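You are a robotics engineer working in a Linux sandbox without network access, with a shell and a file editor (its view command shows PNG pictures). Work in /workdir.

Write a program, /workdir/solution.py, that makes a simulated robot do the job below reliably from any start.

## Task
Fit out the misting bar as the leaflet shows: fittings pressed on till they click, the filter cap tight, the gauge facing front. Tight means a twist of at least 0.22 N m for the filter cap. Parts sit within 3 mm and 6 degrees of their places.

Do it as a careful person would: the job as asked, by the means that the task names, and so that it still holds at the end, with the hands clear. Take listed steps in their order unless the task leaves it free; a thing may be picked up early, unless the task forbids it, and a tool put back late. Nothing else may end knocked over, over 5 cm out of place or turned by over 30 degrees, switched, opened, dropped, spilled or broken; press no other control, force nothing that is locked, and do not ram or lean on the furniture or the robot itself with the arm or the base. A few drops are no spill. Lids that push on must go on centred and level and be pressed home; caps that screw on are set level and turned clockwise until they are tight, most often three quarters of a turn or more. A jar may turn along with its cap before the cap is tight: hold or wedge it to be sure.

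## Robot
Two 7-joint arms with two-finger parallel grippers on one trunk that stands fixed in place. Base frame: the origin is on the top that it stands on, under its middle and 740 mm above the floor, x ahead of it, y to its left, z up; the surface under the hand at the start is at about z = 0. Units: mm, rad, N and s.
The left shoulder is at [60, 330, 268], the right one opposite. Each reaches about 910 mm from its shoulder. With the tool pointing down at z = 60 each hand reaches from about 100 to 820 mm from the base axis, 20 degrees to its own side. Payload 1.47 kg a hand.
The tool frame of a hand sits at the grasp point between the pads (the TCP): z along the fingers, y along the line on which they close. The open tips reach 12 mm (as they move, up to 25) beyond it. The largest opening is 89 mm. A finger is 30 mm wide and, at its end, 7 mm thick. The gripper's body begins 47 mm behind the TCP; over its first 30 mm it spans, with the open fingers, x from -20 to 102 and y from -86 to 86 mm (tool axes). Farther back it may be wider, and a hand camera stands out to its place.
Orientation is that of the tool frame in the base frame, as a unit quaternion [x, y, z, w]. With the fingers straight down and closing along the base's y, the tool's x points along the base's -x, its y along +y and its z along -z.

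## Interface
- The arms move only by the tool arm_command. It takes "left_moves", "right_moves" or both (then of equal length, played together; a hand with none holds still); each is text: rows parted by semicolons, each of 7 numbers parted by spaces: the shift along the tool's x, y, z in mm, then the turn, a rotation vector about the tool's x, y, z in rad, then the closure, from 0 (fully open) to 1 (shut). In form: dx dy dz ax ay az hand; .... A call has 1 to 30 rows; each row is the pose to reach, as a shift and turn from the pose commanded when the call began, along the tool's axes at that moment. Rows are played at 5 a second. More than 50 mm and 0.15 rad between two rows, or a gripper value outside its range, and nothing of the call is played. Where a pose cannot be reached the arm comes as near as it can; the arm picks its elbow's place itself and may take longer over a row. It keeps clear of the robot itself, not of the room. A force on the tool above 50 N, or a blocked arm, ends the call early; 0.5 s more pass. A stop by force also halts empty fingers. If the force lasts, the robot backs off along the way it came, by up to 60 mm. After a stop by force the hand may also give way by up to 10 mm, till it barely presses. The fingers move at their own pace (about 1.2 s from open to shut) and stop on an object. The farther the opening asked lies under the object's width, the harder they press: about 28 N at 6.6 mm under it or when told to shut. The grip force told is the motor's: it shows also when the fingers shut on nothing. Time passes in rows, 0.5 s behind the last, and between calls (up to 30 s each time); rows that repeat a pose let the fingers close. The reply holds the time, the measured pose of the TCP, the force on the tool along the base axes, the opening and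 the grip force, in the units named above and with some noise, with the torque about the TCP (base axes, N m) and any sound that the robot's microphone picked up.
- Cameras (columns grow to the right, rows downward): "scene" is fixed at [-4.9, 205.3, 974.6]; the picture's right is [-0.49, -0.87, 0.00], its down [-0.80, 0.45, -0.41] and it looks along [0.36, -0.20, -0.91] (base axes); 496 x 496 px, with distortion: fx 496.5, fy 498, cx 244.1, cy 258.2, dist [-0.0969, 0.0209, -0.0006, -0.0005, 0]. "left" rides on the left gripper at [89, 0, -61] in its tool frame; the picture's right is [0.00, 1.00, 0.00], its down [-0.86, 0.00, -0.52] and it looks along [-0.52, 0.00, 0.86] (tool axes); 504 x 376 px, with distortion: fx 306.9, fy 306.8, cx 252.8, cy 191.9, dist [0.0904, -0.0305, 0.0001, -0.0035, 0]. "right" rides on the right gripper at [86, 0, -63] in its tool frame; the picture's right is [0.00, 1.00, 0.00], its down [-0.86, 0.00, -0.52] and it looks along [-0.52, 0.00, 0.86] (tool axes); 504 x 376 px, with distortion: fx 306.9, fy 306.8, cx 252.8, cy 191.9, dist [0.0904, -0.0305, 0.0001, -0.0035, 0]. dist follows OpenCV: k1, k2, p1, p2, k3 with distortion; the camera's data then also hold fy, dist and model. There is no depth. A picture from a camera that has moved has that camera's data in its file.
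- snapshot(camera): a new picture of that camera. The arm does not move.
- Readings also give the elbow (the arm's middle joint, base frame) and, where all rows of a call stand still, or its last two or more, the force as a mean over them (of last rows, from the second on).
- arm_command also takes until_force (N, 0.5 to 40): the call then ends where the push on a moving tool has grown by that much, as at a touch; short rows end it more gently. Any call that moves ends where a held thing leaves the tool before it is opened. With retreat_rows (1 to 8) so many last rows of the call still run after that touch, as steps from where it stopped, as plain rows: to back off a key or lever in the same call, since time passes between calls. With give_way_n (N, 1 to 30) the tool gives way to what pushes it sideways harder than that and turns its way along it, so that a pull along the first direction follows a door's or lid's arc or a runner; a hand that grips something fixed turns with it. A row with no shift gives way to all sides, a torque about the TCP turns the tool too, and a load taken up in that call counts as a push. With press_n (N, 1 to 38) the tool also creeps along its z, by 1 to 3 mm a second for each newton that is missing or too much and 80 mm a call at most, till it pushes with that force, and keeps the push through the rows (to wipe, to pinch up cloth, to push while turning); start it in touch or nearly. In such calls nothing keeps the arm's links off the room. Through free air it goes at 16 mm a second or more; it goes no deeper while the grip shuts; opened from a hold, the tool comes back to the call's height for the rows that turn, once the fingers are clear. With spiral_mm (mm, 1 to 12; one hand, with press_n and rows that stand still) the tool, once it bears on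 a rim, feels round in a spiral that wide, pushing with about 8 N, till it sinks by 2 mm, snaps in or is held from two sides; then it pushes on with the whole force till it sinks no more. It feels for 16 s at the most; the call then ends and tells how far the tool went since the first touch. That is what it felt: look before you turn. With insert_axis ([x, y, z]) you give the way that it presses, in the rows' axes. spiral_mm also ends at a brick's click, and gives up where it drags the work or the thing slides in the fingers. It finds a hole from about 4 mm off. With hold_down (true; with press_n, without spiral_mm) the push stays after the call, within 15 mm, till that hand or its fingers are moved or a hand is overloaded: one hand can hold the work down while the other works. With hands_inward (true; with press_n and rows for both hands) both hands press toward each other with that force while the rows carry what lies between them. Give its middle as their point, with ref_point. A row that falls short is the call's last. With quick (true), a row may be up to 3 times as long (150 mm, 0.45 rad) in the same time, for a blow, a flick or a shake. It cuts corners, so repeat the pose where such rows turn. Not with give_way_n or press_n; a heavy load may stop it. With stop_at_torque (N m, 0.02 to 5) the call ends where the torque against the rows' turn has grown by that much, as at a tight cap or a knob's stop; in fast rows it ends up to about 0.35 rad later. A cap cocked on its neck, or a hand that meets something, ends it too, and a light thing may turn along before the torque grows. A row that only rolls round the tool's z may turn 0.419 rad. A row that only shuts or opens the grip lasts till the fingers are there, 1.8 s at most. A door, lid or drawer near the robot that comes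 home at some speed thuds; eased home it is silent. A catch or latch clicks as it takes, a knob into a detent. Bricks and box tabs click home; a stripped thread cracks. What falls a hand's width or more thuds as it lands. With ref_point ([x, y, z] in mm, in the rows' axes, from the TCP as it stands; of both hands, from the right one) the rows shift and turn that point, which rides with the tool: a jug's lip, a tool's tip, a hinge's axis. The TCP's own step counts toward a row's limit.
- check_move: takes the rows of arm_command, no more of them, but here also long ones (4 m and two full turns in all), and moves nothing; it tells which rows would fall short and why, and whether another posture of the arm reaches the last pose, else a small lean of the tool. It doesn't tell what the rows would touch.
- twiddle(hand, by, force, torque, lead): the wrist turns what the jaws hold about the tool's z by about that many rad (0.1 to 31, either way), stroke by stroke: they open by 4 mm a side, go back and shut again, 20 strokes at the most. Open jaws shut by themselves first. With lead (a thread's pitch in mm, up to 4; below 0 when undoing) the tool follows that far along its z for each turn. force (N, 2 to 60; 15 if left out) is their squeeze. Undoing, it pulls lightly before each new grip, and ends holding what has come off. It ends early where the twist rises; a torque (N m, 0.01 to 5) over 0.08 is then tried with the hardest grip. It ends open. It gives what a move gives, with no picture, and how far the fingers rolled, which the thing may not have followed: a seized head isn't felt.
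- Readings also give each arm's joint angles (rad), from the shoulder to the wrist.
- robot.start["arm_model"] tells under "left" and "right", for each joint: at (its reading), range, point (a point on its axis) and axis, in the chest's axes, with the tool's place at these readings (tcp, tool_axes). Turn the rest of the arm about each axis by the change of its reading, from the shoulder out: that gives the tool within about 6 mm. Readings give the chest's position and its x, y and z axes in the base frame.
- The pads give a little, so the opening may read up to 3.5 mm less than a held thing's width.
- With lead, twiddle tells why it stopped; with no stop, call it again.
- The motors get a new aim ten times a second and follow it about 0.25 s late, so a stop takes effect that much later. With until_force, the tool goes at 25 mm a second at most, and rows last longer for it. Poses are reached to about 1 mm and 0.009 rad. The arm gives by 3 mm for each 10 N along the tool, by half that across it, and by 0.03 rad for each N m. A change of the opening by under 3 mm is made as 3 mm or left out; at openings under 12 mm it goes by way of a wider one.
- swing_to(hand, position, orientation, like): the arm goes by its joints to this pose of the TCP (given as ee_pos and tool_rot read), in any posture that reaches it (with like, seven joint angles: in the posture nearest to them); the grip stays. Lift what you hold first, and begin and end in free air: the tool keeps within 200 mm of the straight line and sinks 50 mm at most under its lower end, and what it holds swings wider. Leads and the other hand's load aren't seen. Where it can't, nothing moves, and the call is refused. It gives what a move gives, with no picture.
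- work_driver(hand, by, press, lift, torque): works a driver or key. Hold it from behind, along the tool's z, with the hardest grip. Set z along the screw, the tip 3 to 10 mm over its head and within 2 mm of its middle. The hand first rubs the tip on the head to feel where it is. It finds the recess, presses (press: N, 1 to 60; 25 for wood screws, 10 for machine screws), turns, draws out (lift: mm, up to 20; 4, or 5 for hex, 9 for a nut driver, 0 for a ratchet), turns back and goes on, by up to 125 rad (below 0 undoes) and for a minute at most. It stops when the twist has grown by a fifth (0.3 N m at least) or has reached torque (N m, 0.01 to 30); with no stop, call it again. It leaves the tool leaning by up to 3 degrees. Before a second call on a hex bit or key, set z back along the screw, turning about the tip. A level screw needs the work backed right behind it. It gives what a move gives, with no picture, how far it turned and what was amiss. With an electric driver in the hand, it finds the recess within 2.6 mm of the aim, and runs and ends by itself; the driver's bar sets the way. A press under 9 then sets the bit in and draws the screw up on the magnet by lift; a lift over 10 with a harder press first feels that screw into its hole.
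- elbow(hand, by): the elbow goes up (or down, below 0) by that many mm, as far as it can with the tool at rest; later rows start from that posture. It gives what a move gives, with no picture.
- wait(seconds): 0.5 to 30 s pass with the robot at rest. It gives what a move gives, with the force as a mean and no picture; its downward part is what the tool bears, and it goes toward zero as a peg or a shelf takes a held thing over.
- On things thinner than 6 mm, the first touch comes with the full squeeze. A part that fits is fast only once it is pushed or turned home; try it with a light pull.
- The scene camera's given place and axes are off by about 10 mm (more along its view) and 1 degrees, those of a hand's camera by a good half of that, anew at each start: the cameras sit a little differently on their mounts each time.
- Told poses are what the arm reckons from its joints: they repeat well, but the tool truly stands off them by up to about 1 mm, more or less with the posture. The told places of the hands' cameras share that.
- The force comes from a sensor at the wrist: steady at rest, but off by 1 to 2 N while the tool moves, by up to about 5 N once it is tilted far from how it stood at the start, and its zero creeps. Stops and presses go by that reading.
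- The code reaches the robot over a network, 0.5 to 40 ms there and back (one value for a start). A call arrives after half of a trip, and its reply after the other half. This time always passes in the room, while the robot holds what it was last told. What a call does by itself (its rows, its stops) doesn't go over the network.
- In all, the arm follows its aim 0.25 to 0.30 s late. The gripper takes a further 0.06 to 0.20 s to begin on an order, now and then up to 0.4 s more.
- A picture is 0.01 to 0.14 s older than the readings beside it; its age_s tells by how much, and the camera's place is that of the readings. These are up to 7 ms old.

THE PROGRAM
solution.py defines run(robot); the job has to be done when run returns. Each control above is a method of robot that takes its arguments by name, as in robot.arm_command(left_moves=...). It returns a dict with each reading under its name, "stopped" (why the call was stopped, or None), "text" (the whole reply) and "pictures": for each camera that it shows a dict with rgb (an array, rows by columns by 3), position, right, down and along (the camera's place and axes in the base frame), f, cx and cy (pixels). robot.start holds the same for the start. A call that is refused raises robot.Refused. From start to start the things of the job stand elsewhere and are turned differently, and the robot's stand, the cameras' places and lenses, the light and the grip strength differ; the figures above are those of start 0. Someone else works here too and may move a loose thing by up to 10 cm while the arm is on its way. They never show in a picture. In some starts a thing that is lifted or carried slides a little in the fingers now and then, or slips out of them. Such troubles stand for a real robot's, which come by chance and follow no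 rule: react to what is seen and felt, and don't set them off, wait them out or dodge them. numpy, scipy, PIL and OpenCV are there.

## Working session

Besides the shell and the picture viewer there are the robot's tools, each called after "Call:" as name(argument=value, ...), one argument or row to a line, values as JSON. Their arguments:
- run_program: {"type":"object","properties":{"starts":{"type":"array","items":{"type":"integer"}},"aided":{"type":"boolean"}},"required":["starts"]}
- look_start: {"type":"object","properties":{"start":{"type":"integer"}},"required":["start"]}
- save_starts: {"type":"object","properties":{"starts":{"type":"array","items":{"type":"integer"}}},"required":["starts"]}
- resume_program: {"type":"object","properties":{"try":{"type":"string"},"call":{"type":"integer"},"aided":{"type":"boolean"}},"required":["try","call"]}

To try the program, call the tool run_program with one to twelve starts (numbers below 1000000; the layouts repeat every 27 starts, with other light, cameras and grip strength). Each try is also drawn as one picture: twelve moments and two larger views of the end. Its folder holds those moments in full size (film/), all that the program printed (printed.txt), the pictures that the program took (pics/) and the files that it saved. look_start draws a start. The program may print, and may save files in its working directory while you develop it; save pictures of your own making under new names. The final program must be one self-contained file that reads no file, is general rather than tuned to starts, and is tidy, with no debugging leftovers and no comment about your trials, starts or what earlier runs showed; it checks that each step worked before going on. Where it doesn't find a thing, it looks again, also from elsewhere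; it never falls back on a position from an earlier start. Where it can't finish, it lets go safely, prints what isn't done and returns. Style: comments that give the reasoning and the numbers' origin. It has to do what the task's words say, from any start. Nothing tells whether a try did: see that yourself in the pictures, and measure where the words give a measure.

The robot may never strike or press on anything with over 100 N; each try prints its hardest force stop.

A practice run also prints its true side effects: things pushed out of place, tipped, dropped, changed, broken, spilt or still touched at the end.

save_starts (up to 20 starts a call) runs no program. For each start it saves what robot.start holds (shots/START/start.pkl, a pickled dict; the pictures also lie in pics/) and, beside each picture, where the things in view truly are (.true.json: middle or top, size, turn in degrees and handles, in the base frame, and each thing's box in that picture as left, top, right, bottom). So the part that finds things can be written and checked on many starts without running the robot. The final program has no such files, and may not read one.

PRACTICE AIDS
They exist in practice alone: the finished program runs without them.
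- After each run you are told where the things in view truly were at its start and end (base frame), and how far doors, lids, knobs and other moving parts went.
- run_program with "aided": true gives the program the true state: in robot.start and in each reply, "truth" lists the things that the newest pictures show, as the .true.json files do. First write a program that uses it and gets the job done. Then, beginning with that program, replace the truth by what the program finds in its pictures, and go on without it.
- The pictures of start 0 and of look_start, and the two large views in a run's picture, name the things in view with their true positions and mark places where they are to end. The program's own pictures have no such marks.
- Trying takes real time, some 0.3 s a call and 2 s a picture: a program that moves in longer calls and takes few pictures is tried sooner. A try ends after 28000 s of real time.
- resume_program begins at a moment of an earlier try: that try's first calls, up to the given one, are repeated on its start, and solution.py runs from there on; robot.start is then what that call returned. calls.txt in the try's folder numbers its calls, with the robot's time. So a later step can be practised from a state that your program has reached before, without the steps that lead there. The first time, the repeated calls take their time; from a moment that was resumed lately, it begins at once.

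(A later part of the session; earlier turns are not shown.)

```bash
cd /workdir && cat src/e_hand.py
```

```text
# --------------------------------------------------------------------------------------
# Moving a hand.
# --------------------------------------------------------------------------------------


BERTH = 20.0  # the room that is kept on the way through free air
LOOKING_DOWN = leaning_tools(circle(12), np.array([0, 17, 34]) * DEG, circle(6))
LOOKING_ACROSS = leaning_tools(circle(18), np.array([25, 37, 50]) * DEG, circle(12))


def told_camera(picture):
    axes = np.column_stack([picture["right"], picture["down"], picture["along"]])
    return pose(picture["position"], Rotation.from_matrix(axes).as_matrix())


class Hand:
    """One arm with its gripper and camera. `link.reply` holds the newest readings."""

    def __init__(self, side, link):
        self.side, self.link, self.robot = side, link, link.robot
        start = link.reply
        chest = pose(start["chest position"], np.transpose(start["chest axes"]))
        self.chain = Chain(link.robot.start["arm_model"][side], chest)
        self.outward = np.sign(self.chain.shoulder[1])
        self.commanded, self.opening = self.pose, WIDEST  # what was last asked for
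        self.trail = []  # the postures that it has swung from since it left its rest
        self.part, self.grasp = None, None  # what it holds, and that part's pose in the tool frame
        self.taken, self.hold, self.origin = None, None, None  # what it last went for, how, and from where
        self.aim, self.mishaps = self.pose, []  # the pose it last made for, and those that failed
        self.mount = inverse(self.pose) @ told_camera(start["pictures"][side])
        self.correction = pose()  # from the camera's told place to its true one
        self.calibrated, self.casts = False, []

    def reading(self, name):
        return np.array(self.link.reply[f"{self.side}_{name}"], float)

    @property
    def pose(self):
        return pose(self.reading("ee_pos"), Rotation.from_quat(self.reading("tool_rot")).as_matrix())

    @property
    def joints(self):
        return self.reading("joint angles")

    @property
    def gap(self):
        return float(self.reading("finger_gap"))

    @property
    def force(self):
        return self.reading("contact_force")

    @property
    def torque(self):
        """About the vertical."""
        return self.reading("wrist_torque")[2]

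    @property
    def foot_height(self):
        """The height of the lowest point of what it holds."""
        return np.inf if self.part is None else carry(self.pose @ self.grasp, self.part.shape.corners)[:, 2].min()

    def order(self, control, **arguments):
        """Calls a control and returns why it stopped, unless what was held has gone."""
        stopped = self.link.call(control, **arguments)["stopped"]
        if self.part is not None and self.opening == 0 and self.gap < min(self.hold.width - 5, 8):
            part, self.part = self.part, None
            part.whereabouts = self.pose[:3, 3]
            raise Slipped(f"the {part.name} slipped out")
        return stopped

    def play(self, steps, **options):
        """Plays rows of shifts and turns along the tool's axes; returns why they stopped."""
        closure = np.clip(1 - self.opening / WIDEST, 0, 1)
        rows = ";".join(" ".join(f"{v:.4f}" for v in (*step, closure)) for step in steps)
        stopped = self.order("arm_command", **{f"{self.side}_moves": rows}, **options)
        self.commanded = self.pose if stopped or "ref_point" in options else self.commanded @ twist(steps[-1])
        return stopped

    def rows_to(self, target, stride):
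        """Rows count from the commanded pose. Where the hand has not followed that as closely
        as it does in free air, they are reckoned from where it is."""
        lag = step_of(inverse(self.commanded) @ self.pose)
        step = step_of(inverse(self.commanded if length(lag[:3]) < 1.5 and length(lag[3:]) < 0.015 else self.pose) @ target)
        count = int(np.clip(np.ceil(max(length(step[:3]) / stride, length(step[3:]) / 0.12)), 1, 30))
        return np.outer(np.arange(1, count + 1) / count, step)

    def glide(self, target, stride=40.0):
        """A straight move through free air."""
        stopped = self.play(self.rows_to(target, stride))
        if stopped or length(self.pose[:3, 3] - target[:3, 3]) > 5:
            raise Setback(f"the {self.side} hand did not get there: {stopped or 'out of reach'}")

    def feel(self, target, force, stride=3.0):
        """A slow straight move that ends at a touch; returns whether there was one."""
        return bool(self.play(self.rows_to(target, stride), until_force=force))

    def shift(self, by, rows=1, **options):
        """A step along the base axes from the commanded pose, for use under load."""
        step = np.r_[self.pose[:3, :3].T @ by, 0, 0, 0]
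        return self.play(np.outer(np.arange(1, rows + 1) / rows, step), **options)

    def roll(self, by, sink=0.0, pace=0.12, **options):
        """Turns the hand about its own axis, by `pace` rad a row, while it advances along it."""
        rows = int(abs(by) / pace) + 1
        return self.play(np.outer(np.arange(1, rows + 1) / rows, [0, 0, sink, 0, 0, by]), **options)

    def swivel(self, by, pivot, **options):
        """Turns the hand about the vertical through a pivot."""
        rows = int(abs(by) / 0.12) + 1
        return self.play(np.outer(np.arange(1, rows + 1) / rows, np.r_[0, 0, 0, by * self.pose[2, :3]]),
                         ref_point=carry(inverse(self.pose), pivot).tolist(), **options)

    def grip(self, opening):
        if abs(opening - self.opening) > 0.5:
            self.opening = opening
            self.play(np.zeros((1, 6)))

    def lower(self, target, force=6.0):
        """A straight move toward things, slow enough to stop at one that was not seen."""
        if self.feel(target, force, 25.0) or length(self.pose[:3, 3] - target[:3, 3]) > 5:
            raise Setback(f"something is in the {self.side} hand's way")

    def rise(self, height):
        """Straight up by that much, or as far as the arm goes with ease. The way up from a
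        thing, which was planned for, is gone in any case."""
        easy = self.chain.tool_at(self.chain.perch(self.joints, height))[2, 3] - self.chain.tool_at(self.joints)[2, 3]
        height = max(easy, min(height, HOVER - 20))
        if height > 5 and self.play(self.rows_to(raised(self.pose, height), 40)):
            raise Setback(f"the {self.side} hand was stopped on its way up")

    def relax(self, free):
        """Takes back the arm's push, given the force that it read in free air. The figures
        are the arm's give in mm per N, sideways and downward."""
        push = self.force - free
        if length(push) > 3:
            self.shift(push * [0.3, 0.3, 0.6])

    def room(self, tools, space):
        """The room round the hand and what it holds."""
        room = space.round_hand(tools, self.gap)
        return room if self.part is None else np.minimum(room, space.round_balls(moved_balls(tools @ self.grasp, self.part.shape.balls)))

    def clear_swings(self, way, space):
        """Whether there is room for swinging through these postures."""
        stretches = zip([self.joints, *way], way)
        joints = np.vstack([np.linspace(start, stop, 3 + int(np.abs(stop - start).max() / 0.1)) for start, stop in stretches])
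        if self.part is not None and np.any((np.abs(joints[:, 5]) < 0.2) & (np.abs(np.cos(joints[:, 4])) < 0.6)):
            return False  # with a load the robot does not pass this singular posture
        room = np.minimum(self.room(self.chain.forward(joints)[0], space), self.chain.room(joints, space))
        # The two ends are what they are, but from there on the room has to grow.
        growth = 1.5 * np.arange(len(room)) - 4
        return np.all(room >= np.minimum(BERTH, np.minimum(room[0] + growth, room[-1] + growth[::-1])))

    def legs(self, start, stop):
        """The stops that a swing needs, since the robot keeps within 200 mm of the straight
        line and sinks 50 mm at most. It can't stop with its wrist straight."""
        joints = np.linspace(start, stop, 21)
        places = self.chain.forward(joints)[0][:, :3, 3]
        line = places[-1] - places[0]
        share = np.clip((places - places[0]) @ line / max(line @ line, 1e-6), 0, 1)
        bent = [k for k in (10, 8, 12, 6, 14) if abs(joints[k, 5]) > 0.3]
        if not bent or (length(places - places[0] - np.outer(share, line)).max() < 160 and places[:, 2].min() > places[[0, -1], 2].min() - 35):
            return [stop]
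        return self.legs(start, joints[bent[0]]) + self.legs(joints[bent[0]], stop)

    def tucked(self, joints):
        """A high, elbow-up posture, fingers down, that faces the same way as the one given."""
        wrist = self.chain.forward(joints[None])[1][0, 5] - self.chain.shoulder
        return np.array([self.chain.axes[0, 2] * heading(wrist), -0.5, 0, 1.95, 0, np.pi - 1.45, joints[6]])

    def ways_round(self, goal, space):
        """Postures to go by: none, then ever higher ones, then chance ones near those."""
        first, last = self.tucked(self.joints), self.tucked(goal)
        between = (first + last) / 2
        # A wrist that is bent backward is first turned to where it can bend forward in its own plane.
        out, back = ([[np.r_[tucked[0], -0.2, 0, 2.3, 0, -0.45, tucked[6]]] * int(end[5] < 0) for tucked, end in ((first, self.joints), (last, goal))])
        plain = [[], [(2 * between + self.joints + goal) / 4], [between], [first], [last], [first, last]]
        yield from plain
        yield from ([*out, *way, *back] for way in plain if out or back)
        for _ in range(60):
            vias = [first, last] + RANDOM.uniform(0, 0.6, (2, 1)) * [self.joints - first, goal - last] + RANDOM.normal(0, 0.25, (2, 7))
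            tools = self.chain.forward(vias)[0]
            if np.isfinite(self.chain.strain(vias)).all() and tools[:, 2, 3].min() > 200 and self.room(tools, space).min() > BERTH:
                yield [*out, *vias, *back]

    def travel(self, goal, space):
        """Swings to a posture; returns whether there was a way that the robot accepts."""
        refusals = 0
        for way in self.ways_round(goal, space):
            if refusals < 5 and self.clear_swings([*way, goal], space):
                try:
                    for stretch in zip([self.joints, *way], [*way, goal]):
                        for joints in self.legs(*stretch):
                            self.swing(joints)
                    return True
                except self.robot.Refused:
                    refusals += 1
        return False

    def swing(self, joints):
        if np.abs(joints - self.joints).max() < 0.01:
            return
        tool, start = self.chain.tool_at(joints), self.joints
        stopped = self.order("swing_to", hand=self.side, position=tool[:3, 3].tolist(), like=joints.tolist(),
                             orientation=Rotation.from_matrix(tool[:3, :3]).as_quat().tolist())
        self.commanded = tool
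        self.trail.append(start)
        if stopped:
            raise Setback(f"the {self.side} hand's swing was stopped: {stopped}")

    def step_back(self, space):
        """Undoes the last swing; returns whether that could be done."""
        if not self.trail or not self.clear_swings(self.trail[-1:], space):
            return False
        self.swing(self.trail[-1])
        del self.trail[-2:]
        return True

    def viewpoints(self, tools, target, distances, space, dislike):
        """The best postures, with the tool in one of these orientations, from which the camera
        sees a point; `dislike` rates lines of sight."""
        # The target is put 9 degrees off the picture's middle, on the side away from the fingers.
        sights = (tools @ self.mount)[:, :3, :3] @ unit([0, -0.16, 1])
        which, distance = grid(range(len(tools)), distances)
        tools, cost = tools[which], dislike(sights)[which] + distance / 100
        tools[:, :3, 3] = target - sights[which] * distance[:, None] - tools[:, :3, :3] @ self.mount[:3, 3]
        good = np.flatnonzero(np.isfinite(cost))
        good = good[self.room(tools[good], space) >= BERTH]
        joints, strain = self.chain.postures(tools[good], space)
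        cost = cost[good] + strain + 0.25 * np.abs(joints - self.joints).max(1)
        return [joints[k] for k in np.argsort(cost)[:5] if np.isfinite(cost[k])]

    def as_obstacle(self, joints):
        """Balls round the arm in a posture and round what it holds."""
        load = moved_balls(self.chain.tool_at(joints) @ self.grasp, self.part.shape.balls) if self.part else np.zeros((0, 4))
        return np.vstack([self.chain.arm_balls(joints), load])

    def rest_posture(self):
        """Curled up and turned to the back, which leaves the other arm most room."""
        return np.array([self.chain.axes[0, 2] * self.outward * 155 * DEG, -0.1, 0, 1.85, 0, 2.1, self.joints[6]])

    def distrust(self, tools):
        """A cost for poses like those in which things went wrong before."""
        cost = np.zeros(len(tools))
        for failed in self.mishaps:
            change = step_of(inverse(failed) @ tools)
            cost += 4 * np.exp(-(length(change[:, :3]) / 50) ** 2 - (length(change[:, 3:]) / (25 * DEG)) ** 2)
        return cost


class Link:
    """Passes calls to the robot and keeps the newest readings and sounds."""

    def __init__(self, robot):
        self.robot, self.reply, self.sounds = robot, robot.start, []

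    def call(self, name, **arguments):
        self.reply = getattr(self.robot, name)(**arguments)
        if self.reply.get("heard"):
            self.sounds.append(str(self.reply["heard"]))
        return self.reply
```

```bash
cd /workdir && cat src/f_bench.py src/g_plan.py
```

```text
# --------------------------------------------------------------------------------------
# Knowing the table: the first survey, and keeping up with things that get moved.
# --------------------------------------------------------------------------------------

# Heights that the hands stay over while things are unaccounted for: the leaflet, the
# stand with its tallest riser and nozzle, and a riser in its rack.
OVER_LEAFLET, OVER_STAND, OVER_PARTS = 270.0, 210.0, 145.0
# How far a thing at rest may be from where it was seen: if it was left alone, and if nudged.
STAYED, NUDGED = np.array([2, 2, 1e-3, 1e-6, 1e-6, 0.5]), np.array([4, 4, 1e-3, 1e-6, 1e-6, 3])  # turns in mm at its far end
# The least merit of a real find. Steel scores low, and white has many look-alikes.
ENOUGH_MERIT = {"gauge": 0.3, "screen": 0.3, "stopper": 0.5, "leaflet": 0.25}


def believable(thing, score):
    return score > ENOUGH_MERIT.get(thing.name, 0.38)


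class Bench:
    """The two hands and all that is known of the table. One hand works at a time."""

    def __init__(self, robot):
        self.robot, self.link = robot, Link(robot)
        self.hands = [Hand(side, self.link) for side in ("left", "right")]
        self.hand = self.hands[1]  # the one at work
        self.stand, self.boards, self.leaflet, self.parts = make_things()
        self.clutter, self.floor = [], OVER_LEAFLET
        self.steady = set()  # things that were doubted at a glance and then found where they were

    def things(self, *but):
        everything = (self.stand, self.leaflet, *self.boards, *self.clutter, *self.parts)
        return [thing for thing in everything if thing.pose is not None and thing not in but]

    def other(self, hand):
        return self.hands[hand is self.hands[0]]

    def space(self, hand, *but, parked=True):
        """What a hand has to keep clear of, with the other arm at rest or else where it is."""
        other = self.other(hand)
        joints = other.rest_posture() if parked else other.joints
        return Space(self.things(*but), floor=self.floor, arm=other.as_obstacle(joints))

    def park(self, hand):
        """Takes an arm to its rest; where there is no way, it first goes back the way it came."""
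        while np.abs(hand.rest_posture() - hand.joints).max() > 0.2:
            space = self.space(hand, parked=False)
            if not (hand.travel(hand.rest_posture(), space) or hand.step_back(space)):
                raise Setback(f"the {hand.side} arm finds no way to its rest")
        hand.trail.clear()

    def go(self, hand, joints):
        """Makes a hand the one at work and takes it to a posture; returns whether it got there."""
        self.park(self.other(hand))
        self.hand = hand
        return hand.travel(joints, self.space(hand))

    def snap(self, hand):
        return View(self.robot.snapshot(camera=hand.side)["pictures"][hand.side], hand, self.hand)

    def look(self, hand, target, distance, count=1, dislike=lambda sights: 0):
        """Up to `count` pictures of a point from above and from different sides, from farther off if need be."""
        views, target = [], np.asarray(target, float)

        def rating(sights):
            alike = [np.maximum(0.7 - angle(sights, target - view.eye), 0) for view in views]
            slant = angle(sights, -UP)
            return np.where(slant < 53 * DEG, 1.5 * slant ** 2 + dislike(sights) + 5 * np.max(alike, 0, initial=0), np.inf)

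        for _ in range(count):
            postures = (joints for farther in (1, 1.2, 1.45)
                        for joints in hand.viewpoints(LOOKING_DOWN, target, [distance * farther], self.space(hand), rating))
            if any(self.go(hand, joints) for joints in postures):
                views.append(self.snap(hand))
        return views

    def side_views(self, earlier):
        """Postures in which the idle hand sees the working hand's load well: from low down and
        from a new side, past that hand and the stand, and not against the leaflet's drawings."""
        hand, watcher = self.hand, self.other(self.hand)
        points = carry(hand.pose @ hand.grasp, hand.part.inside[::3, :3])
        target = (points.mean(0) + (hand.pose @ hand.grasp)[:3, 3]) / 2
        gripper = Shape([block("none", corners[0], corners[-1]) for corners in np.sort(hand_corners(hand.gap), axis=1)])

        def meets(shape, frame, eye, reach=1):
            return struck(shape, carry(inverse(frame), eye), carry(inverse(frame), points), reach)

        def rating(sights):
            slant = angle(sights, -UP)
            cost = np.where((slant > 40 * DEG) & (slant < 76 * DEG), ((slant - 63 * DEG) / (20 * DEG)) ** 2, np.inf)
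            for k in np.flatnonzero(np.isfinite(cost)):
                eye = target - 250 * sights[k]
                cost[k] += 5 * np.mean(meets(gripper, hand.pose, eye) | meets(self.stand.shape, self.stand.pose, eye))
                cost[k] += np.mean(meets(self.leaflet.shape, self.leaflet.pose, eye, 4))
            for view in earlier:
                alike = sights @ unit(target - view.eye)
                cost += np.where(alike < 0.97, (2 if view.hand is hand else 4) * alike ** 4, np.inf)
            return cost

        return watcher.viewpoints(LOOKING_ACROSS, target, [225, 290], self.space(watcher, parked=False), rating)

    def watch(self, earlier):
        """One more picture of the load, by the idle hand; None if that gets nowhere."""
        watcher = self.other(self.hand)
        if any(watcher.travel(joints, self.space(watcher, parked=False)) for joints in self.side_views(earlier)):
            return self.snap(watcher)

    def look_with_either(self, target, distance, count=1, **options):
        """The same by the hand at work, unless it cannot, or is empty and the other much nearer."""
        far = [length(hand.chain.shoulder - target) - 200 * (hand is self.hand) - 1000 * bool(hand.part) for hand in self.hands]
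        for k in np.argsort(far):
            views = self.look(self.hands[k], target, distance, count, **options)
            if views:
                return views
        return []

    def spot(self, views, thing, place=None, radius=190):
        """Searches the pictures for a thing, near a place or all over; returns whether it is found."""
        area = () if place is None else (np.maximum(place[:2] - radius, (80, -800)), place[:2] + radius)
        thing.pose = None
        self.restack()
        frame, score = search(views, thing, self.things(), *area) if views else (None, 0)
        if believable(thing, score):
            thing.pose = frame
            self.restack()
        return thing.pose is not None

    def restack(self):
        """What is mounted goes with the stand."""
        for part in self.parts:
            if part.mounted is not None:
                part.pose = None if self.stand.pose is None else self.stand.pose @ part.mounted

    def find(self, thing):
        """Looks for a thing where it should be, then round that place, then over the whole table."""
        close = 320 if thing.flat else 230
        if thing.pose is not None:
            thing.whereabouts, others = thing.middle, self.things(thing)
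            views = self.look_with_either(thing.middle, close, 3)
            frame, score = settle(views, thing, thing.pose, others)
            thing.pose = frame if believable(thing, score) and apart(thing, frame, thing.pose) < 8 else None
            if thing.pose is None:
                self.spot(views, thing, thing.whereabouts, 60)
        self.restack()
        floor = self.floor
        places = [thing.whereabouts] * (thing.whereabouts is not None) + [np.array([300., y, 0]) for y in (150, -150, 420, -420)]
        try:
            for place in places:
                if thing.pose is None:
                    self.floor = max(floor, OVER_STAND if thing.flat else OVER_PARTS)
                    views = self.look_with_either(place * [1, 1, 0], 360, 3)
                    if self.spot(views, thing, place, 230):
                        self.floor, place = floor, thing.middle
                        self.spot(self.look_with_either(place, close, 3) + views, thing, place, 190 if thing.flat else 60)
        finally:
            self.floor = floor
        if thing.pose is None:
            raise Lost(f"the {thing.name} is nowhere to be seen")

    def catch_up(self, things):
        """Looks for things that may have left their places, the large ones first. A part that
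        is lost holds up only its own step."""
        for thing in sorted(things, key=lambda thing: not thing.flat):
            before = thing.pose
            if thing.flat and before is not None:
                thing.whereabouts, thing.pose = thing.middle, None
            try:
                self.find(thing)
                if before is not None and apart(thing, thing.pose, before) < 4:
                    self.steady.add(thing)
            except Lost:
                if thing.flat:
                    raise

    def still_there(self, view, thing, trust):
        """Fits a thing anew where it was last seen, and takes over that share of the change.
        False if the picture shows that place without it."""
        others, reach = self.things(thing), length(thing.shape.corners - thing.shape.middle).max()
        fits = []
        for spread in (STAYED, NUDGED):
            frame = fit([view], thing.shape, thing.pose, spread / [1, 1, 1, 1, 1, reach], others)
            fits.append((frame, *agreement([view], thing.shape, frame, others)))
        frame, share, shown = fits[int(fits[1][1] > fits[0][1] + 0.1)]
        if share > MATCHED and (thing.flat or apart(thing, frame, thing.pose) < 5):
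            thing.pose = blend(thing.pose, frame, trust)
            self.restack()
            return True
        return shown < 0.5 or thing in self.steady

    def check_surroundings(self, place, focus):
        """One picture from where the hand is, to see that the things near a place are still there.
        For the part in focus it counts a little less than the many pictures before it."""
        view = self.snap(self.hand)
        loose = [part for part in self.parts if part.pose is not None and part.mounted is None]
        near = [thing for thing in [self.stand, *loose] if length(thing.middle - place) < (260 if thing.flat else 130)]
        moved = [thing for thing in near if not self.still_there(view, thing, (thing is focus) * (1 if thing.flat else 0.3))]
        if moved:
            raise Moved(moved)
        return view

    def sightings(self, views):
        """The poses that single pictures give the stand, best first. Till the cameras are
        calibrated, pictures from different sides disagree too much to be used together."""
        found = sorted(((view, *sight_stand(view, self.stand)) for view in views), key=lambda f: -f[2])
        return [(view, frame) for view, frame, score in found if score > 0.4]

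    def locate_stand(self, views):
        for y in (0, 250, -250, None):
            for _, frame in self.sightings(views):
                self.stand.pose = levelled(frame)
                return
            views = [] if y is None else self.look_with_either((300, y, 0), 460, 2)
        raise Lost("the stand is nowhere to be seen")

    def adjust_camera(self, hand):
        """Calibrates a hand's camera on the stand; returns the pictures."""
        for _ in range(3):
            sightings = self.sightings(self.look(hand, self.stand.middle, 290, 5))
            views = [view for view, _ in sightings]
            if len(views) >= 3:
                reconcile(hand, sightings, self.stand)
                calibrate(hand, views, [self.stand])
                if all(agreement([view], self.stand.shape, self.stand.pose)[0] > 0.3 for view in views):
                    return views
            hand.correction = pose()
            self.locate_stand(views[-1:])
        raise Lost(f"the {hand.side} camera's pictures of the stand don't agree")

    def survey(self):
        """Finds the large things from high up, then each camera's true place, then the parts."""
        for hand in self.hands:
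            hand.rise(350 - hand.pose[2, 3])
        views = [view for hand in self.hands[::-1] for y in (480, 250, 0) for view in self.look(hand, (360, y * hand.outward, 0), 480)]
        self.locate_stand(views)
        if not self.spot(views, self.leaflet, np.array([560, self.stand.pose[1, 3]]), 300):
            self.leaflet.whereabouts = self.stand.middle + 280 * X
            self.find(self.leaflet)
        for hand, board in zip(self.hands, self.boards):
            if not self.spot(views, board, self.stand.middle + 330 * hand.outward * Y, 200):
                self.find(board)
        self.clutter, self.floor = [find_clutter(views, self.things())], OVER_PARTS
        for hand, board in zip(self.hands, self.boards):
            own = self.adjust_camera(hand) + self.look(hand, board.middle, 380, 4)
            choose_rack(own[-4:], board)
            calibrate(hand, own, [self.stand, board])
            hand.calibrated = True
            views += own
        self.leaflet.pose = fit(views, self.leaflet.shape, self.leaflet.pose, FLAT * 2, (), (20, 12, 8, 5, 3))
        self.clutter = []
        self.clutter = [find_clutter(views, self.things())]
        for part in self.parts:
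            self.spot(views, part)
        self.floor = 0.0
        # The tilt of a part that an edge props up takes a closer look.
        self.catch_up([part for part in self.parts if part.pose is None or not self.at_rest(part)])

    def at_rest(self, part):
        resting = laid_down(part, part.pose, Space(self.things(part)))
        return resting is not None and apart(part, resting, part.pose) < 0.5


# --------------------------------------------------------------------------------------
# Planning holds. The hand always comes straight down and leaves straight up, but it may
# lean: a part that lies is taken by a corner of the pads with the hand leaning one way,
# and stands upright once the hand leans the other way.
# --------------------------------------------------------------------------------------

Hold = namedtuple("Hold", "tool width narrow wide cost")  # the tool's pose in the part's frame; three openings
Way = namedtuple("Way", "cost hand hold frame joints opening")  # a hold on a part that is in the pose `frame`
MARGIN = 1.0  # the least room that is planned for round the fingers


def pad_contact(shape, tips):
    """For fingertips in each pose: the width that the pads meet, its middle along the closing
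    line, the whole part's half width about that, the size of the contact and its place."""
    points = carry(inverse(tips), shape.points)
    x, y, z = np.moveaxis(points, -1, 0)
    # The hand may be over 1 mm off: what could be met sets the width, what surely is sets the size.
    between = (np.abs(x) < PAD_HALF + 1.5) & (z < 1.5)
    on_pad = (np.abs(x) < PAD_HALF - 1) & (z < -1) & (z > 1 - PAD_LENGTH)
    starts = np.flatnonzero(np.diff(shape.owner, prepend=-1))
    sides, sizes = [], []
    for out in (y, -y):
        sides.append(np.max(out, 1, where=between, initial=-99))
        crest = out > np.maximum.reduceat(out, starts, 1)[:, shape.owner] - 0.25
        touched = on_pad & crest & (out > sides[-1][:, None] - 0.7)  # the pads give by about that
        extent = [np.max(v, 1, where=touched, initial=-99) - np.min(v, 1, where=touched, initial=99) for v in (x, z)]
        sizes.append(np.hypot(*np.maximum(extent, 0)))
    middle = (sides[0] - sides[1]) / 2
    place = touched @ shape.points / np.maximum(touched.sum(1), 1)[:, None]
    return sides[0] + sides[1], middle, np.abs(y - middle[:, None]).max(1), np.minimum(*sizes), place


def holds_on(part):
    """The sound holds on a part. The pads' leading corner reaches past its axis by some
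    overlap at some station, or else the pads close on its two ends."""
    tall, overlaps = part.shape.corners[:, 2].max(), [4, 5.5, 7, 9, 11.5, 15]
    spacing = 1 + tall // 60
    roll, lean, overlap, station = grid(part.rolls, np.array([0, 15, 30, 37, 45, 60, 75, 90]) * DEG, overlaps, np.arange(3, tall + 25, spacing))
    corners = pose(np.outer(overlap, X) + np.outer(station, UP)) @ turn(Y, -lean)
    tips = turn(UP, roll) @ corners @ pose(-PAD_HALF * X) @ FINGERS_DOWN
    kinds = np.column_stack([roll, lean, overlap, station // (5 * spacing)])
    # For getting a part out of a corner, the hand may also lean a little from the foot's side.
    turned_round = (lean > 50 * DEG) & (lean < 80 * DEG)
    tips = np.concatenate([tips, turn(UP, roll[turned_round]) @ pose(tall * UP) @ turn(X, np.pi) @ turn(UP, -roll[turned_round]) @ tips[turned_round]])
    kinds = np.vstack([kinds, kinds[turned_round] * [1, -1, 1, 1]])
    roll, overlap, aside = grid(part.rolls, overlaps, [0, -5, 5, -9, 9])
    tips = np.concatenate([tips, turn(UP, roll) @ pose(np.outer(overlap, X) + np.outer(aside, Y), np.column_stack([Y, UP, X]))])
    kinds = np.vstack([kinds, np.column_stack([roll, roll - 9, overlap, aside])])
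    width, middle, half, size, place = pad_contact(part.shape, tips)
    tools = tips @ pose(np.outer(middle, Y) - np.outer(tip_reach(width), UP))
    narrow, wide = 2 * half + 6, np.minimum(2 * half + 13, WIDEST)
    # A long contact keeps the part from swivelling; a short lever keeps its foot on aim.
    cost = 10 / np.maximum(size, 1) + 4 / kinds[:, 2] + length(place - part.shape.middle) / 80 + place[:, 2] / 150
    alone = Space([], np.insert(part.shape.points[::5], 3, 0, axis=1), -np.inf)
    good = np.flatnonzero((size > 3.9) & (narrow < WIDEST))
    good = good[np.argsort(cost[good])]
    good = good[np.unique(np.column_stack([kinds, width.round()])[good], axis=0, return_index=True)[1]]  # the best of each kind
    good = good[alone.beside_hand(tools[good], narrow[good]) > 2.9]
    return [Hold(tools[k] @ turn(UP, flip), width[k], narrow[k], wide[k], cost[k]) for k in good for flip in (0, np.pi)]


def pressing_holds(height):
    """Shut fingertips on a point of the axis: flat on it or, leaning, by the middle of an edge."""
    tips = [pose()] + [turn(axis, side * lean * DEG) @ pose(side * edge) for lean in (10, 20, 30) for side in (1, -1)
                       for axis, edge in ((X, 6.5 * Y), (Y, -PAD_HALF * X))]
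    return [Hold(pose(height * UP) @ tip @ FINGERS_DOWN @ pose(-tip_reach(0) * UP), 0, 0, 0, 4 * angle(tip[:3, 2], UP)) for tip in tips]


def lean_cost(tools):
    """A leaning hand is less exact, and sees little with its camera on the under side. One that
    lies nearly level sweeps low over the table and is a last resort."""
    lean = angle(tools[..., :3, 2], -UP)
    cost = 0.5 * (lean / (45 * DEG)) ** 2 + 0.3 * np.maximum(-tools[..., 2, 0], 0) + 4 * (lean > 62 * DEG)
    return np.where(lean < 95 * DEG, cost, np.inf)


def clear_ways(space, holds, frames, costs, margin=MARGIN):
    """Tries each hold on a part in each pose. Returns the pairs that leave room: their holds'
    and poses' numbers, the tool's poses, the openings to come with and the costs."""
    which, where = grid(range(len(holds)), range(len(frames)))
    tools, width, narrow, wide, _ = (np.array(column)[which] for column in zip(*holds))
    tools = frames[where] @ tools
    cost = np.broadcast_to(costs, len(frames))[where] + lean_cost(tools)
    live = np.flatnonzero(np.isfinite(cost))
    for gap in (width, narrow):
        live = live[space.under_hand(tools[live], gap[live]) > margin - 0.1]
    for gap, height in ((narrow, 0), (width, 0), (narrow, 10), (narrow, 30), (narrow, HOVER)):
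        room = space.beside_hand(backed(tools[live], height), gap[live], 10)
        cost[live] += 0.6 * (1 - room / 10) ** 2
        cost[live] += np.maximum(MARGIN - room, 0)
        live = live[room > margin]
    tools, narrow, wide = tools[live], narrow[live], wide[live]
    roomy = (space.under_hand(tools, wide) > 0.9) & (space.beside_hand(tools, wide, 10) > 3)
    return which[live], where[live], tools, np.where(roomy, wide, narrow), cost[live] + 0.3 * ~roomy


def best_ways(hand, space, holds, frames, costs=0.0, margin=MARGIN):
    """For each hold the best way to have it on a part in one of these poses, or None."""
    ways = [None] * len(holds)
    which, where, tools, opening, cost = clear_ways(space, holds, frames, costs, margin)
    joints, strain = hand.chain.postures(tools, space, HOVER)
    # A wrist near the other shoulder hems in the arm that is to look on.
    crowding = np.clip((280 - length(carry(tools, WRIST) - hand.chain.shoulder * [1, -1, 1])) / 80, 0, 2)
    cost = cost + 0.6 * strain + crowding + hand.distrust(tools)
    for k in np.argsort(-cost):
        if np.isfinite(cost[k]):
            ways[which[k]] = Way(cost[k], hand, holds[which[k]], frames[where[k]], joints[k], opening[k])
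    return ways


def cheapest(ways):
    return min(filter(None, ways), key=lambda way: way.cost, default=None)


def best_move(bench, part, frame, goals, costs=0.0):
    """The best way to take a part that is in a pose, such that the same hold brings it to one
    of the goals."""
    starts = frame @ part.twins
    tools = np.array([hold.tool for hold in part.holds])
    spaces = {hand: bench.space(hand, part) for hand in bench.hands}
    # What a hold costs at the least lets the search stop early; fingertips under the table rule it out.
    placed = starts[:, None] @ tools
    tips = carry(placed, [(-PAD_HALF, 0, 25), (PAD_HALF, 0, 25)])
    least = np.where((tips[..., 2] - Space(bench.things()).ground(tips)).min(-1) > 0, lean_cost(placed), np.inf).min(0)
    least += [hold.cost for hold in part.holds] + lean_cost(goals[:, None] @ tools).min(0)
    order = [k for k in np.argsort(least) if np.isfinite(least[k])]
    best = None
    for first in range(0, len(order), 16):
        if best and best.cost < least[order[first]] + 1:
            break
        for hand in bench.hands:
            takes = list(filter(None, best_ways(hand, spaces[hand], [part.holds[k] for k in order[first:first + 16]], starts)))
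            puts = best_ways(hand, spaces[hand], [take.hold for take in takes], goals, costs) if takes else []
            extra = 0.15 * (hand is not bench.hand)  # changing hands takes time
            best = cheapest([best] + [take._replace(cost=take.cost + put.cost + take.hold.cost + extra) for take, put in zip(takes, puts) if put])
    return best


def free_places(bench, part, near):
    """The three best level places for putting a part down: roomy, near a point and the stand,
    and well away from the robot's columns."""
    space = Space(bench.things(part))
    places = np.column_stack(grid(np.arange(200, 460, 15), np.arange(-500, 501, 15), [0.]))
    places[:, 2] = space.ground(places)
    room, elbow_room = space.from_balls(np.insert(places, 3, 0, axis=1)[:, None]), Space([], floor=-np.inf).round_points(places)
    rating = np.minimum(room, 80) + 0.4 * np.minimum(elbow_room, 210) - 0.04 * (length(places - near) + length(places - bench.stand.middle))
    rating[room < part.shape.middle[2] + 20] = -np.inf
    for _ in range(3):
        if np.isfinite(rating.max()):
            place = places[rating.argmax()]
            rating[length(places - place) < 100] = -np.inf
            yield place


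def put_at(place, part, frames):
    """A part's poses in these orientations, with its middle over a place and its lowest point on it."""
    lowest = carry(frames, part.shape.corners)[..., 2].min(-1)
    return pose(place - carry(frames, part.shape.middle) * [1, 1, 0] - np.multiply.outer(lowest, UP)) @ frames


def resting_poses(bench, part):
    """Poses in which a part may be laid out anew."""
    lying = turn(Y, 90 * DEG) @ turn(UP, 90 * DEG)
    frames = np.array([pose()] * part.squat + list(turn(UP, circle(8)[[2, 6, 1, 7, 0, 3, 5, 4]]) @ lying))
    return [frame for place in free_places(bench, part, part.middle) for frame in put_at(place, part, frames)]


def free_turns(hand, space, tools, joints, gap, pivot, by):
    """For a hand in each pose and posture, how much of a turn about the vertical through a
    pivot its surroundings and its joints allow. Near the last joint's limit the robot would
    contort its elbow, so 0.35 rad are kept spare there."""
    free, live, joints = np.zeros(len(tools)), np.arange(len(tools)), joints.copy()
    for turned in np.linspace(0, by, 2 + int(abs(by) / (6 * DEG))):
        poses = about(pivot, np.r_[0, 0, 0, UP * turned]) @ tools[live]
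        joints[live], good = hand.chain.solve(poses, joints[live])
        good &= np.isfinite(hand.chain.strain(joints[live])) & (np.abs(joints[live, 6]) < hand.chain.high[6] - 0.35)
        good &= (space.round_hand(poses, gap[live]) > 2) & (hand.chain.room(joints[live], space) > 3)
        live = live[good]
        free[live] = abs(turned)
        if not len(live):
            break
    return free
```

```bash
cd /workdir && sed -n 1,300p src/h_job.py
```

```text
# --------------------------------------------------------------------------------------
# The job.
# --------------------------------------------------------------------------------------

# Where a part goes, in the stand's frame: its foot when home; how far above that the foot first
# meets the mouth, is surely inside it, and is let go; and the yaws that will do.
Seat = namedtuple("Seat", "foot mouth inside loose yaws")
ANY_YAW = circle(24)
SPIGOT_HOME, NOZZLE_DEPTH = 37.2, 9.2


def socket(x, y):
    return Seat((x, y, SPIGOT_HOME), RING_TOP - SPIGOT_HOME, 7.0, 2.0, ANY_YAW)


SEATS = {  # in the leaflet's order
    **{f"{colour} riser": socket(RINGS[colour], ROW) for colour in RISERS},
    **{f"{colour} nozzle": Seat((RINGS[colour], ROW, SPIGOT_HOME + tall - NOZZLE_DEPTH), NOZZLE_DEPTH, 7.5, 2.5, ANY_YAW) for colour, tall in RISERS.items()},
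    "stopper": socket(RINGS["white"], ROW),
    "screen": Seat((HOUSING, -ROW, 35), 39, 34, 18, ANY_YAW),
    "cap": Seat((HOUSING, -ROW, 63), 22, 13, 7, ANY_YAW),  # it passes over the screen and bears 10 mm above home
    "coupling": Seat((INLET, -ROW, 44), 18, 13.5, 10, ANY_YAW),
    "tap": Seat((TAP_STEM, -ROW, 47), 10.5, 5.5, 2.0, circle(6)),
    "gauge": socket(GAUGE_SOCKET, -ROW),
}
NEEDS = {**{f"{colour} nozzle": f"{colour} riser" for colour in RISERS}, "cap": "screen"}
AWKWARD = 7.0  # the cost of a plan with a level hand, or with several joints near their limits
SIGHTING_GAP = 20.0  # between a foot and its mouth, so that pictures from the side tell them apart
HARDEST_PUSH = 46.5  # push fits take up to 45 N, and the arm stops itself at 50
PITCH, STROKE = 3.0, -150 * DEG  # the cap's thread; clockwise from above
TIGHT = 0.36  # N m: well over the 0.22 asked for, and under the 0.6 at which the pads slip


class Fitter(Bench):
    """Takes the parts to the stand and makes them fast."""

    def home(self, part, rise=0.0):
        return self.stand.pose @ pose(np.add(SEATS[part.name].foot, rise * UP))

    def seat_goals(self, part):
        """The poses in which a part may be let go on the stand, and their costs. Where the
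        fingers can't follow a spigot all the way in, it drops the rest by itself."""
        seat = SEATS[part.name]
        rise, yaw = grid([0, 4, 7.5] if part.spigot else [0], seat.yaws)
        return raised(self.home(part, seat.loose) @ turn(UP, yaw), rise), 0.25 * rise

    def arrive(self, way):
        """Goes to a perch straight above a way's pose, high enough to pass over the stand."""
        hand, hand.aim = way.hand, way.frame @ way.hold.tool
        joints = hand.chain.perch(way.joints, OVER_STAND - HOVER - min(way.frame[2, 3], (way.frame @ way.hold.tool)[2, 3] - 25))
        if not (self.go(hand, joints) or self.go(hand, way.joints)):
            raise Setback(f"no free way for the {hand.side} hand")

    def leave(self):
        self.hand.rise(OVER_STAND + 25 - min(self.hand.pose[2, 3], self.hand.foot_height + 25))

    # ---- Taking and carrying

    def take(self, part, way):
        hand, hold = way.hand, way.hold
        part.pose, hand.taken = way.frame, part
        hand.grip(way.opening)
        self.arrive(way)
        for height in (45, 30):
            self.check_surroundings(part.middle, part)
            tool = part.pose @ hold.tool
            if self.space(hand, part).round_hand(tool[None], way.opening)[0] < -1:
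                raise Setback(f"no room to take the {part.name} after all")
            hand.lower(backed(tool, height))
        if hand.feel(tool, 4):
            if hand.pose[2, 3] > tool[2, 3] + 2.5:
                raise Setback(f"the fingers met something on their way to the {part.name}")
            hand.glide(raised(hand.pose, 0.7))
        hand.grip(0)
        # The pads give by up to 3.5 mm, and a nozzle's hexagon may lie flats or corners out.
        if not -4.5 < hand.gap - hold.width < 3:
            raise Setback(f"the fingers did not close on the {part.name} as planned")
        # The pads centre and square the part; only its place along them is as it lay.
        slack = step_of(inverse(hand.pose) @ tool) * [1, 0, 1, 0, 1, 0]
        hand.part, hand.hold, hand.grasp, hand.origin = part, hold, twist(slack) @ inverse(hold.tool), part.pose
        part.pose, part.mounted = None, None
        self.link.sounds.clear()
        hand.glide(backed(hand.pose, 30), 8)
        self.leave()

    def bring_over(self, goals, level, focus=None):
        """Takes what is held over the best of the goals that `goals()` gives, and down till its
        origin is at a level. Returns that goal, the opening to let go with and a last picture."""
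        hand, part = self.hand, self.hand.part
        for _ in range(3):
            # What was planned with 1 mm to spare still holds when the grasp is that much off.
            way, = best_ways(hand, self.space(hand), [hand.hold._replace(tool=inverse(hand.grasp))], *goals(), MARGIN - 2.5)
            if way is None:
                break
            chosen = np.abs(goals()[0] - way.frame).sum((1, 2)).argmin()
            self.arrive(way)
            try:
                self.check_surroundings(way.frame[:3, 3], focus)
                hand.lower(raised(goals()[0][chosen], level - way.frame[2, 3]) @ inverse(hand.grasp))
                view = self.check_surroundings(way.frame[:3, 3], focus)
                return goals()[0][chosen], way.opening, view
            except Moved as trouble:
                self.leave()
                self.catch_up(trouble.things)
                self.park(self.other(hand))
                self.hand = hand
        raise Setback(f"the {part.name} can't be brought to its place as it is held")

    def sight_load(self, own_view):
        """Measures how the held part stands over its seat. The hand's own camera sees it too
        nearly from above for that, so the other hand looks from new sides till the foot's place
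        is sure. Returns False if it can't be made out; it then keeps the grasp it was thought to have."""
        hand, part, others = self.hand, self.hand.part, self.things(self.stand)
        taken, grasp = [own_view], hand.grasp
        usable = list(filter(None, [own_view.of_load(part, self.stand, others)]))
        try:
            while len(taken) < 5 and (view := self.watch(taken)):
                taken.append(view)
                usable += filter(None, [view.of_load(part, self.stand, others)])
                if len(usable) >= 2:
                    found, score = locate_load(usable, part, hand.grasp)
                    grasp = found if score > MATCHED else hand.grasp
                    if len(usable) >= 3 and score > 0.35 and doubt(usable, part.shape, grasp) < 0.3:
                        break
        finally:
            self.park(self.other(hand))
        seen, hand.grasp = grasp is not hand.grasp, grasp
        return seen

    def set_down(self, tool, into_hole):
        """Lowers what is held by touch; returns how far the hand stays above the pose given."""
        hand = self.hand
        free = hand.force
        # Stopped in a chamfer, it pushes on and gives way to the side: first with 7 N, then, since
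        # a nozzle rubs from its mouth on, with a little less than the 15 N at which the stand slides.
        for force in (7, 7, 7, 10, 13, 13, 13) if hand.feel(tool, 4, 2) and into_hole else ():
            push, above = hand.force - free, hand.pose[2, 3] - tool[2, 3]
            if above < 1 or self.clicked():
                break
            hand.shift(0.25 * push * [1, 1, 0] - min(0.5 * (force - push[2]), 2.5) * UP)
        hand.relax(free)
        return hand.pose[2, 3] - tool[2, 3]

    def let_go(self, opening):
        hand = self.hand
        hand.grip(opening)
        part, hand.part = hand.part, None
        if part is not None and part.mounted is None:
            part.pose = hand.pose @ hand.grasp
        hand.glide(raised(hand.pose, 20), 8)
        self.leave()

    def lay_down(self, frames):
        """Puts what is held down in one of these poses, on the table or in a rack."""
        hand, part = self.hand, self.hand.part
        racked = part.spigot > 0 and frames[0, 2, 2] > 0.96 and Space(self.things()).ground(frames[0, :3, 3]) == RACK_TOP
        goal, opening, _ = self.bring_over(lambda: (frames, 0.0), frames[0, 2, 3] + 10 + part.spigot * racked)
        if self.set_down(raised(goal, 0 if racked else -25) @ inverse(hand.grasp), racked) > (8 if racked else 33):
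            self.leave()
            raise Setback(f"the {part.name} can't be put down there")
        self.let_go(opening)
        self.find(part)

    def insert(self, part):
        """Lowers what is held into its seat as far as it goes without force, and lets go."""
        hand, seat = self.hand, SEATS[part.name]
        mouth = seat.foot[2] + seat.mouth
        for attempt in range(5):
            goal, opening, view = self.bring_over(lambda: self.seat_goals(part), mouth + SIGHTING_GAP, self.stand)
            seen = self.sight_load(view)
            tool = goal @ inverse(hand.grasp)
            if not seen:  # another side is tried before it goes by touch alone
                hand.mishaps.append(hand.aim)
            # A part that has slid far in the fingers needs a new plan and a new look.
            as_planned = angle(tool[:3, 2], hand.pose[:3, 2]) < 8 * DEG and self.space(hand).round_hand(tool[None], hand.gap)[0] > MARGIN - 3
            if as_planned and (seen or attempt > 0):
                hand.lower(raised(tool, mouth + 5 - goal[2, 3]))
                short = self.set_down(tool, True)
                if short < 1.5 or goal[2, 3] + short < seat.foot[2] + seat.inside or self.clicked():
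                    part.mounted = inverse(self.stand.pose) @ raised(goal, short)
                    self.restack()
                    if part.name == "cap":
                        self.start_thread(part, opening)
                    return self.let_go(opening)
                hand.mishaps.append(hand.aim)
            self.leave()
        raise Setback(f"the {part.name} does not find its seat")

    def start_thread(self, cap, opening):
        """Up to a quarter turn under a light push, so that the cap has caught before it is let go."""
        hand = self.hand
        free, = free_turns(hand, self.space(hand, cap), hand.pose[None], hand.joints[None], np.array([opening]), cap.middle, -90 * DEG)
        hand.shift(-2.5 * UP)
        hand.swivel(-free, cap.middle, stop_at_torque=0.25)

    def lay_out(self, part, limit):
        """A plan to lay a part out anew, so that it can then be mounted for less than the limit:
        the way to take it and the poses to put it in. None if there is no such plan."""
        plans = []
        for rest in resting_poses(self, part):
            way = best_move(self, part, part.pose, rest @ part.twins)
            then = way and best_move(self, part, rest, *self.seat_goals(part))
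            if then and max(way.cost, then.cost) < limit:
                plans.append((way.cost + then.cost, way, rest @ part.twins))
            if len(plans) == 4:
                break
        return min(plans, key=lambda plan: plan[0])[1:] if plans else None

    def mount(self, part):
        """Brings a part to its seat. If it lies badly, it is first laid out anew, or else a
        neighbour that is in the way."""
        moved = []
        for _ in range(5):
            way = best_move(self, part, part.pose, *self.seat_goals(part))
            if way is None or (way.cost > AWKWARD and part not in moved):
                near = [p for p in self.parts if p.pose is not None and p.mounted is None and length(p.middle - part.middle) < 110]
                near = [part] if way else sorted(set(near) - set(moved) | {part}, key=lambda p: length(p.middle - part.middle))
                plans = ((p, self.lay_out(p, way.cost - 1.5 if way else np.inf)) for p in near)
                mover, plan = next(((p, plan) for p, plan in plans if plan), (None, None))
                if plan:
                    self.take(mover, plan[0])
                    self.lay_down(plan[1])
                    moved.append(mover)
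                    continue
            if way:
                self.take(part, way)
                return self.insert(part)
            break
        raise Setback(f"the {part.name} can't be got hold of")

    # ---- Making fast

    def come_over(self, part, way):
        """Goes over a mounted part and sights the stand from there; returns the tool's goal."""
        self.arrive(way)
        before = self.stand.pose
        self.check_surroundings(part.middle, self.stand)
        return self.stand.pose @ inverse(before) @ way.frame @ way.hold.tool

    def touch_top(self, part):
        """Sets shut fingertips on a mounted part, and so finds out how high it stands. Returns
        their pose on it when it is home, or None if it is not in its seat after all."""
        seat = SEATS[part.name]
        way = self.best_way_on(part, pressing_holds(part.shape.corners[:, 2].max()), self.home(part) @ turn(UP, ANY_YAW))
        hand = way.hand
        hand.grip(0)
        tool = self.come_over(part, way)
        hand.lower(raised(tool, min(seat.mouth, 22) + 8))
        self.free = hand.force
        touched, above = hand.feel(raised(tool, -3), 3, 2), hand.pose[2, 3] - tool[2, 3]
        part.mounted[2, 3] = seat.foot[2] + above
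        self.restack()
        if touched and above < seat.inside + 3:
            return tool
        # It has gone, or it stands on the rim and is to be taken from there.
        part.whereabouts, part.pose, part.mounted = part.middle, part.pose if touched else None, None

    def in_seat(self, part):
        found = self.touch_top(part) is not None
        self.leave()
        return found

    def best_way_on(self, part, holds, frames):
        ways = [cheapest(best_ways(hand, self.space(hand, part), holds, frames, 0.4 * (hand is not self.hand))) for hand in self.hands]
        if not any(ways):
            raise Setback(f"no hand gets at the {part.name} on the stand")
        return cheapest(ways)

    def press(self, part):
        """Pushes a part home with the fingertips, in steps of about 5 N, till it clicks. The
        arm drifts sideways as it pushes, so each step also steers back onto the axis."""
        tool, hand = self.touch_top(part), self.hand
        if tool is None:
            raise Setback(f"the {part.name} is not in its seat")
        limit, lowest = (8, 1.2) if part.name == "screen" else (HARDEST_PUSH, -4)  # the screen only slides in
        start, given = hand.pose[:3, 3], np.zeros(3)
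        for _ in range(30):
            push, height = hand.force - self.free, hand.pose[2, 3] - tool[2, 3]
            if self.clicked() or push[2] > limit or height < lowest:
                break
            step = (start - hand.pose[:3, 3] + 0.35 * push) * [1, 1, 0] - UP * min(3.5, (limit + 1.5 - push[2]) * 0.45)
            given += step
            if hand.shift(step):
                given[:] = 0  # a stop takes the push back by itself
                break
        # Without a click, it must at least stand firm at its height when home.
        done = height < 1.8 if part.name == "screen" else self.clicked() or (push[2] > limit and -3 < height < 0.3)
        hand.shift(10 * UP - given, 5)
        self.leave()
        if not done:
            raise Setback(f"the {part.name} did not click")

    def clicked(self):
        return any("snap" in sound or "click" in sound for sound in self.link.sounds)

    def grip_to_turn(self, part, holds, frames, by):
        """Takes hold of a mounted part in the way that allows most of a turn; returns that way
        and how far it allows."""
```

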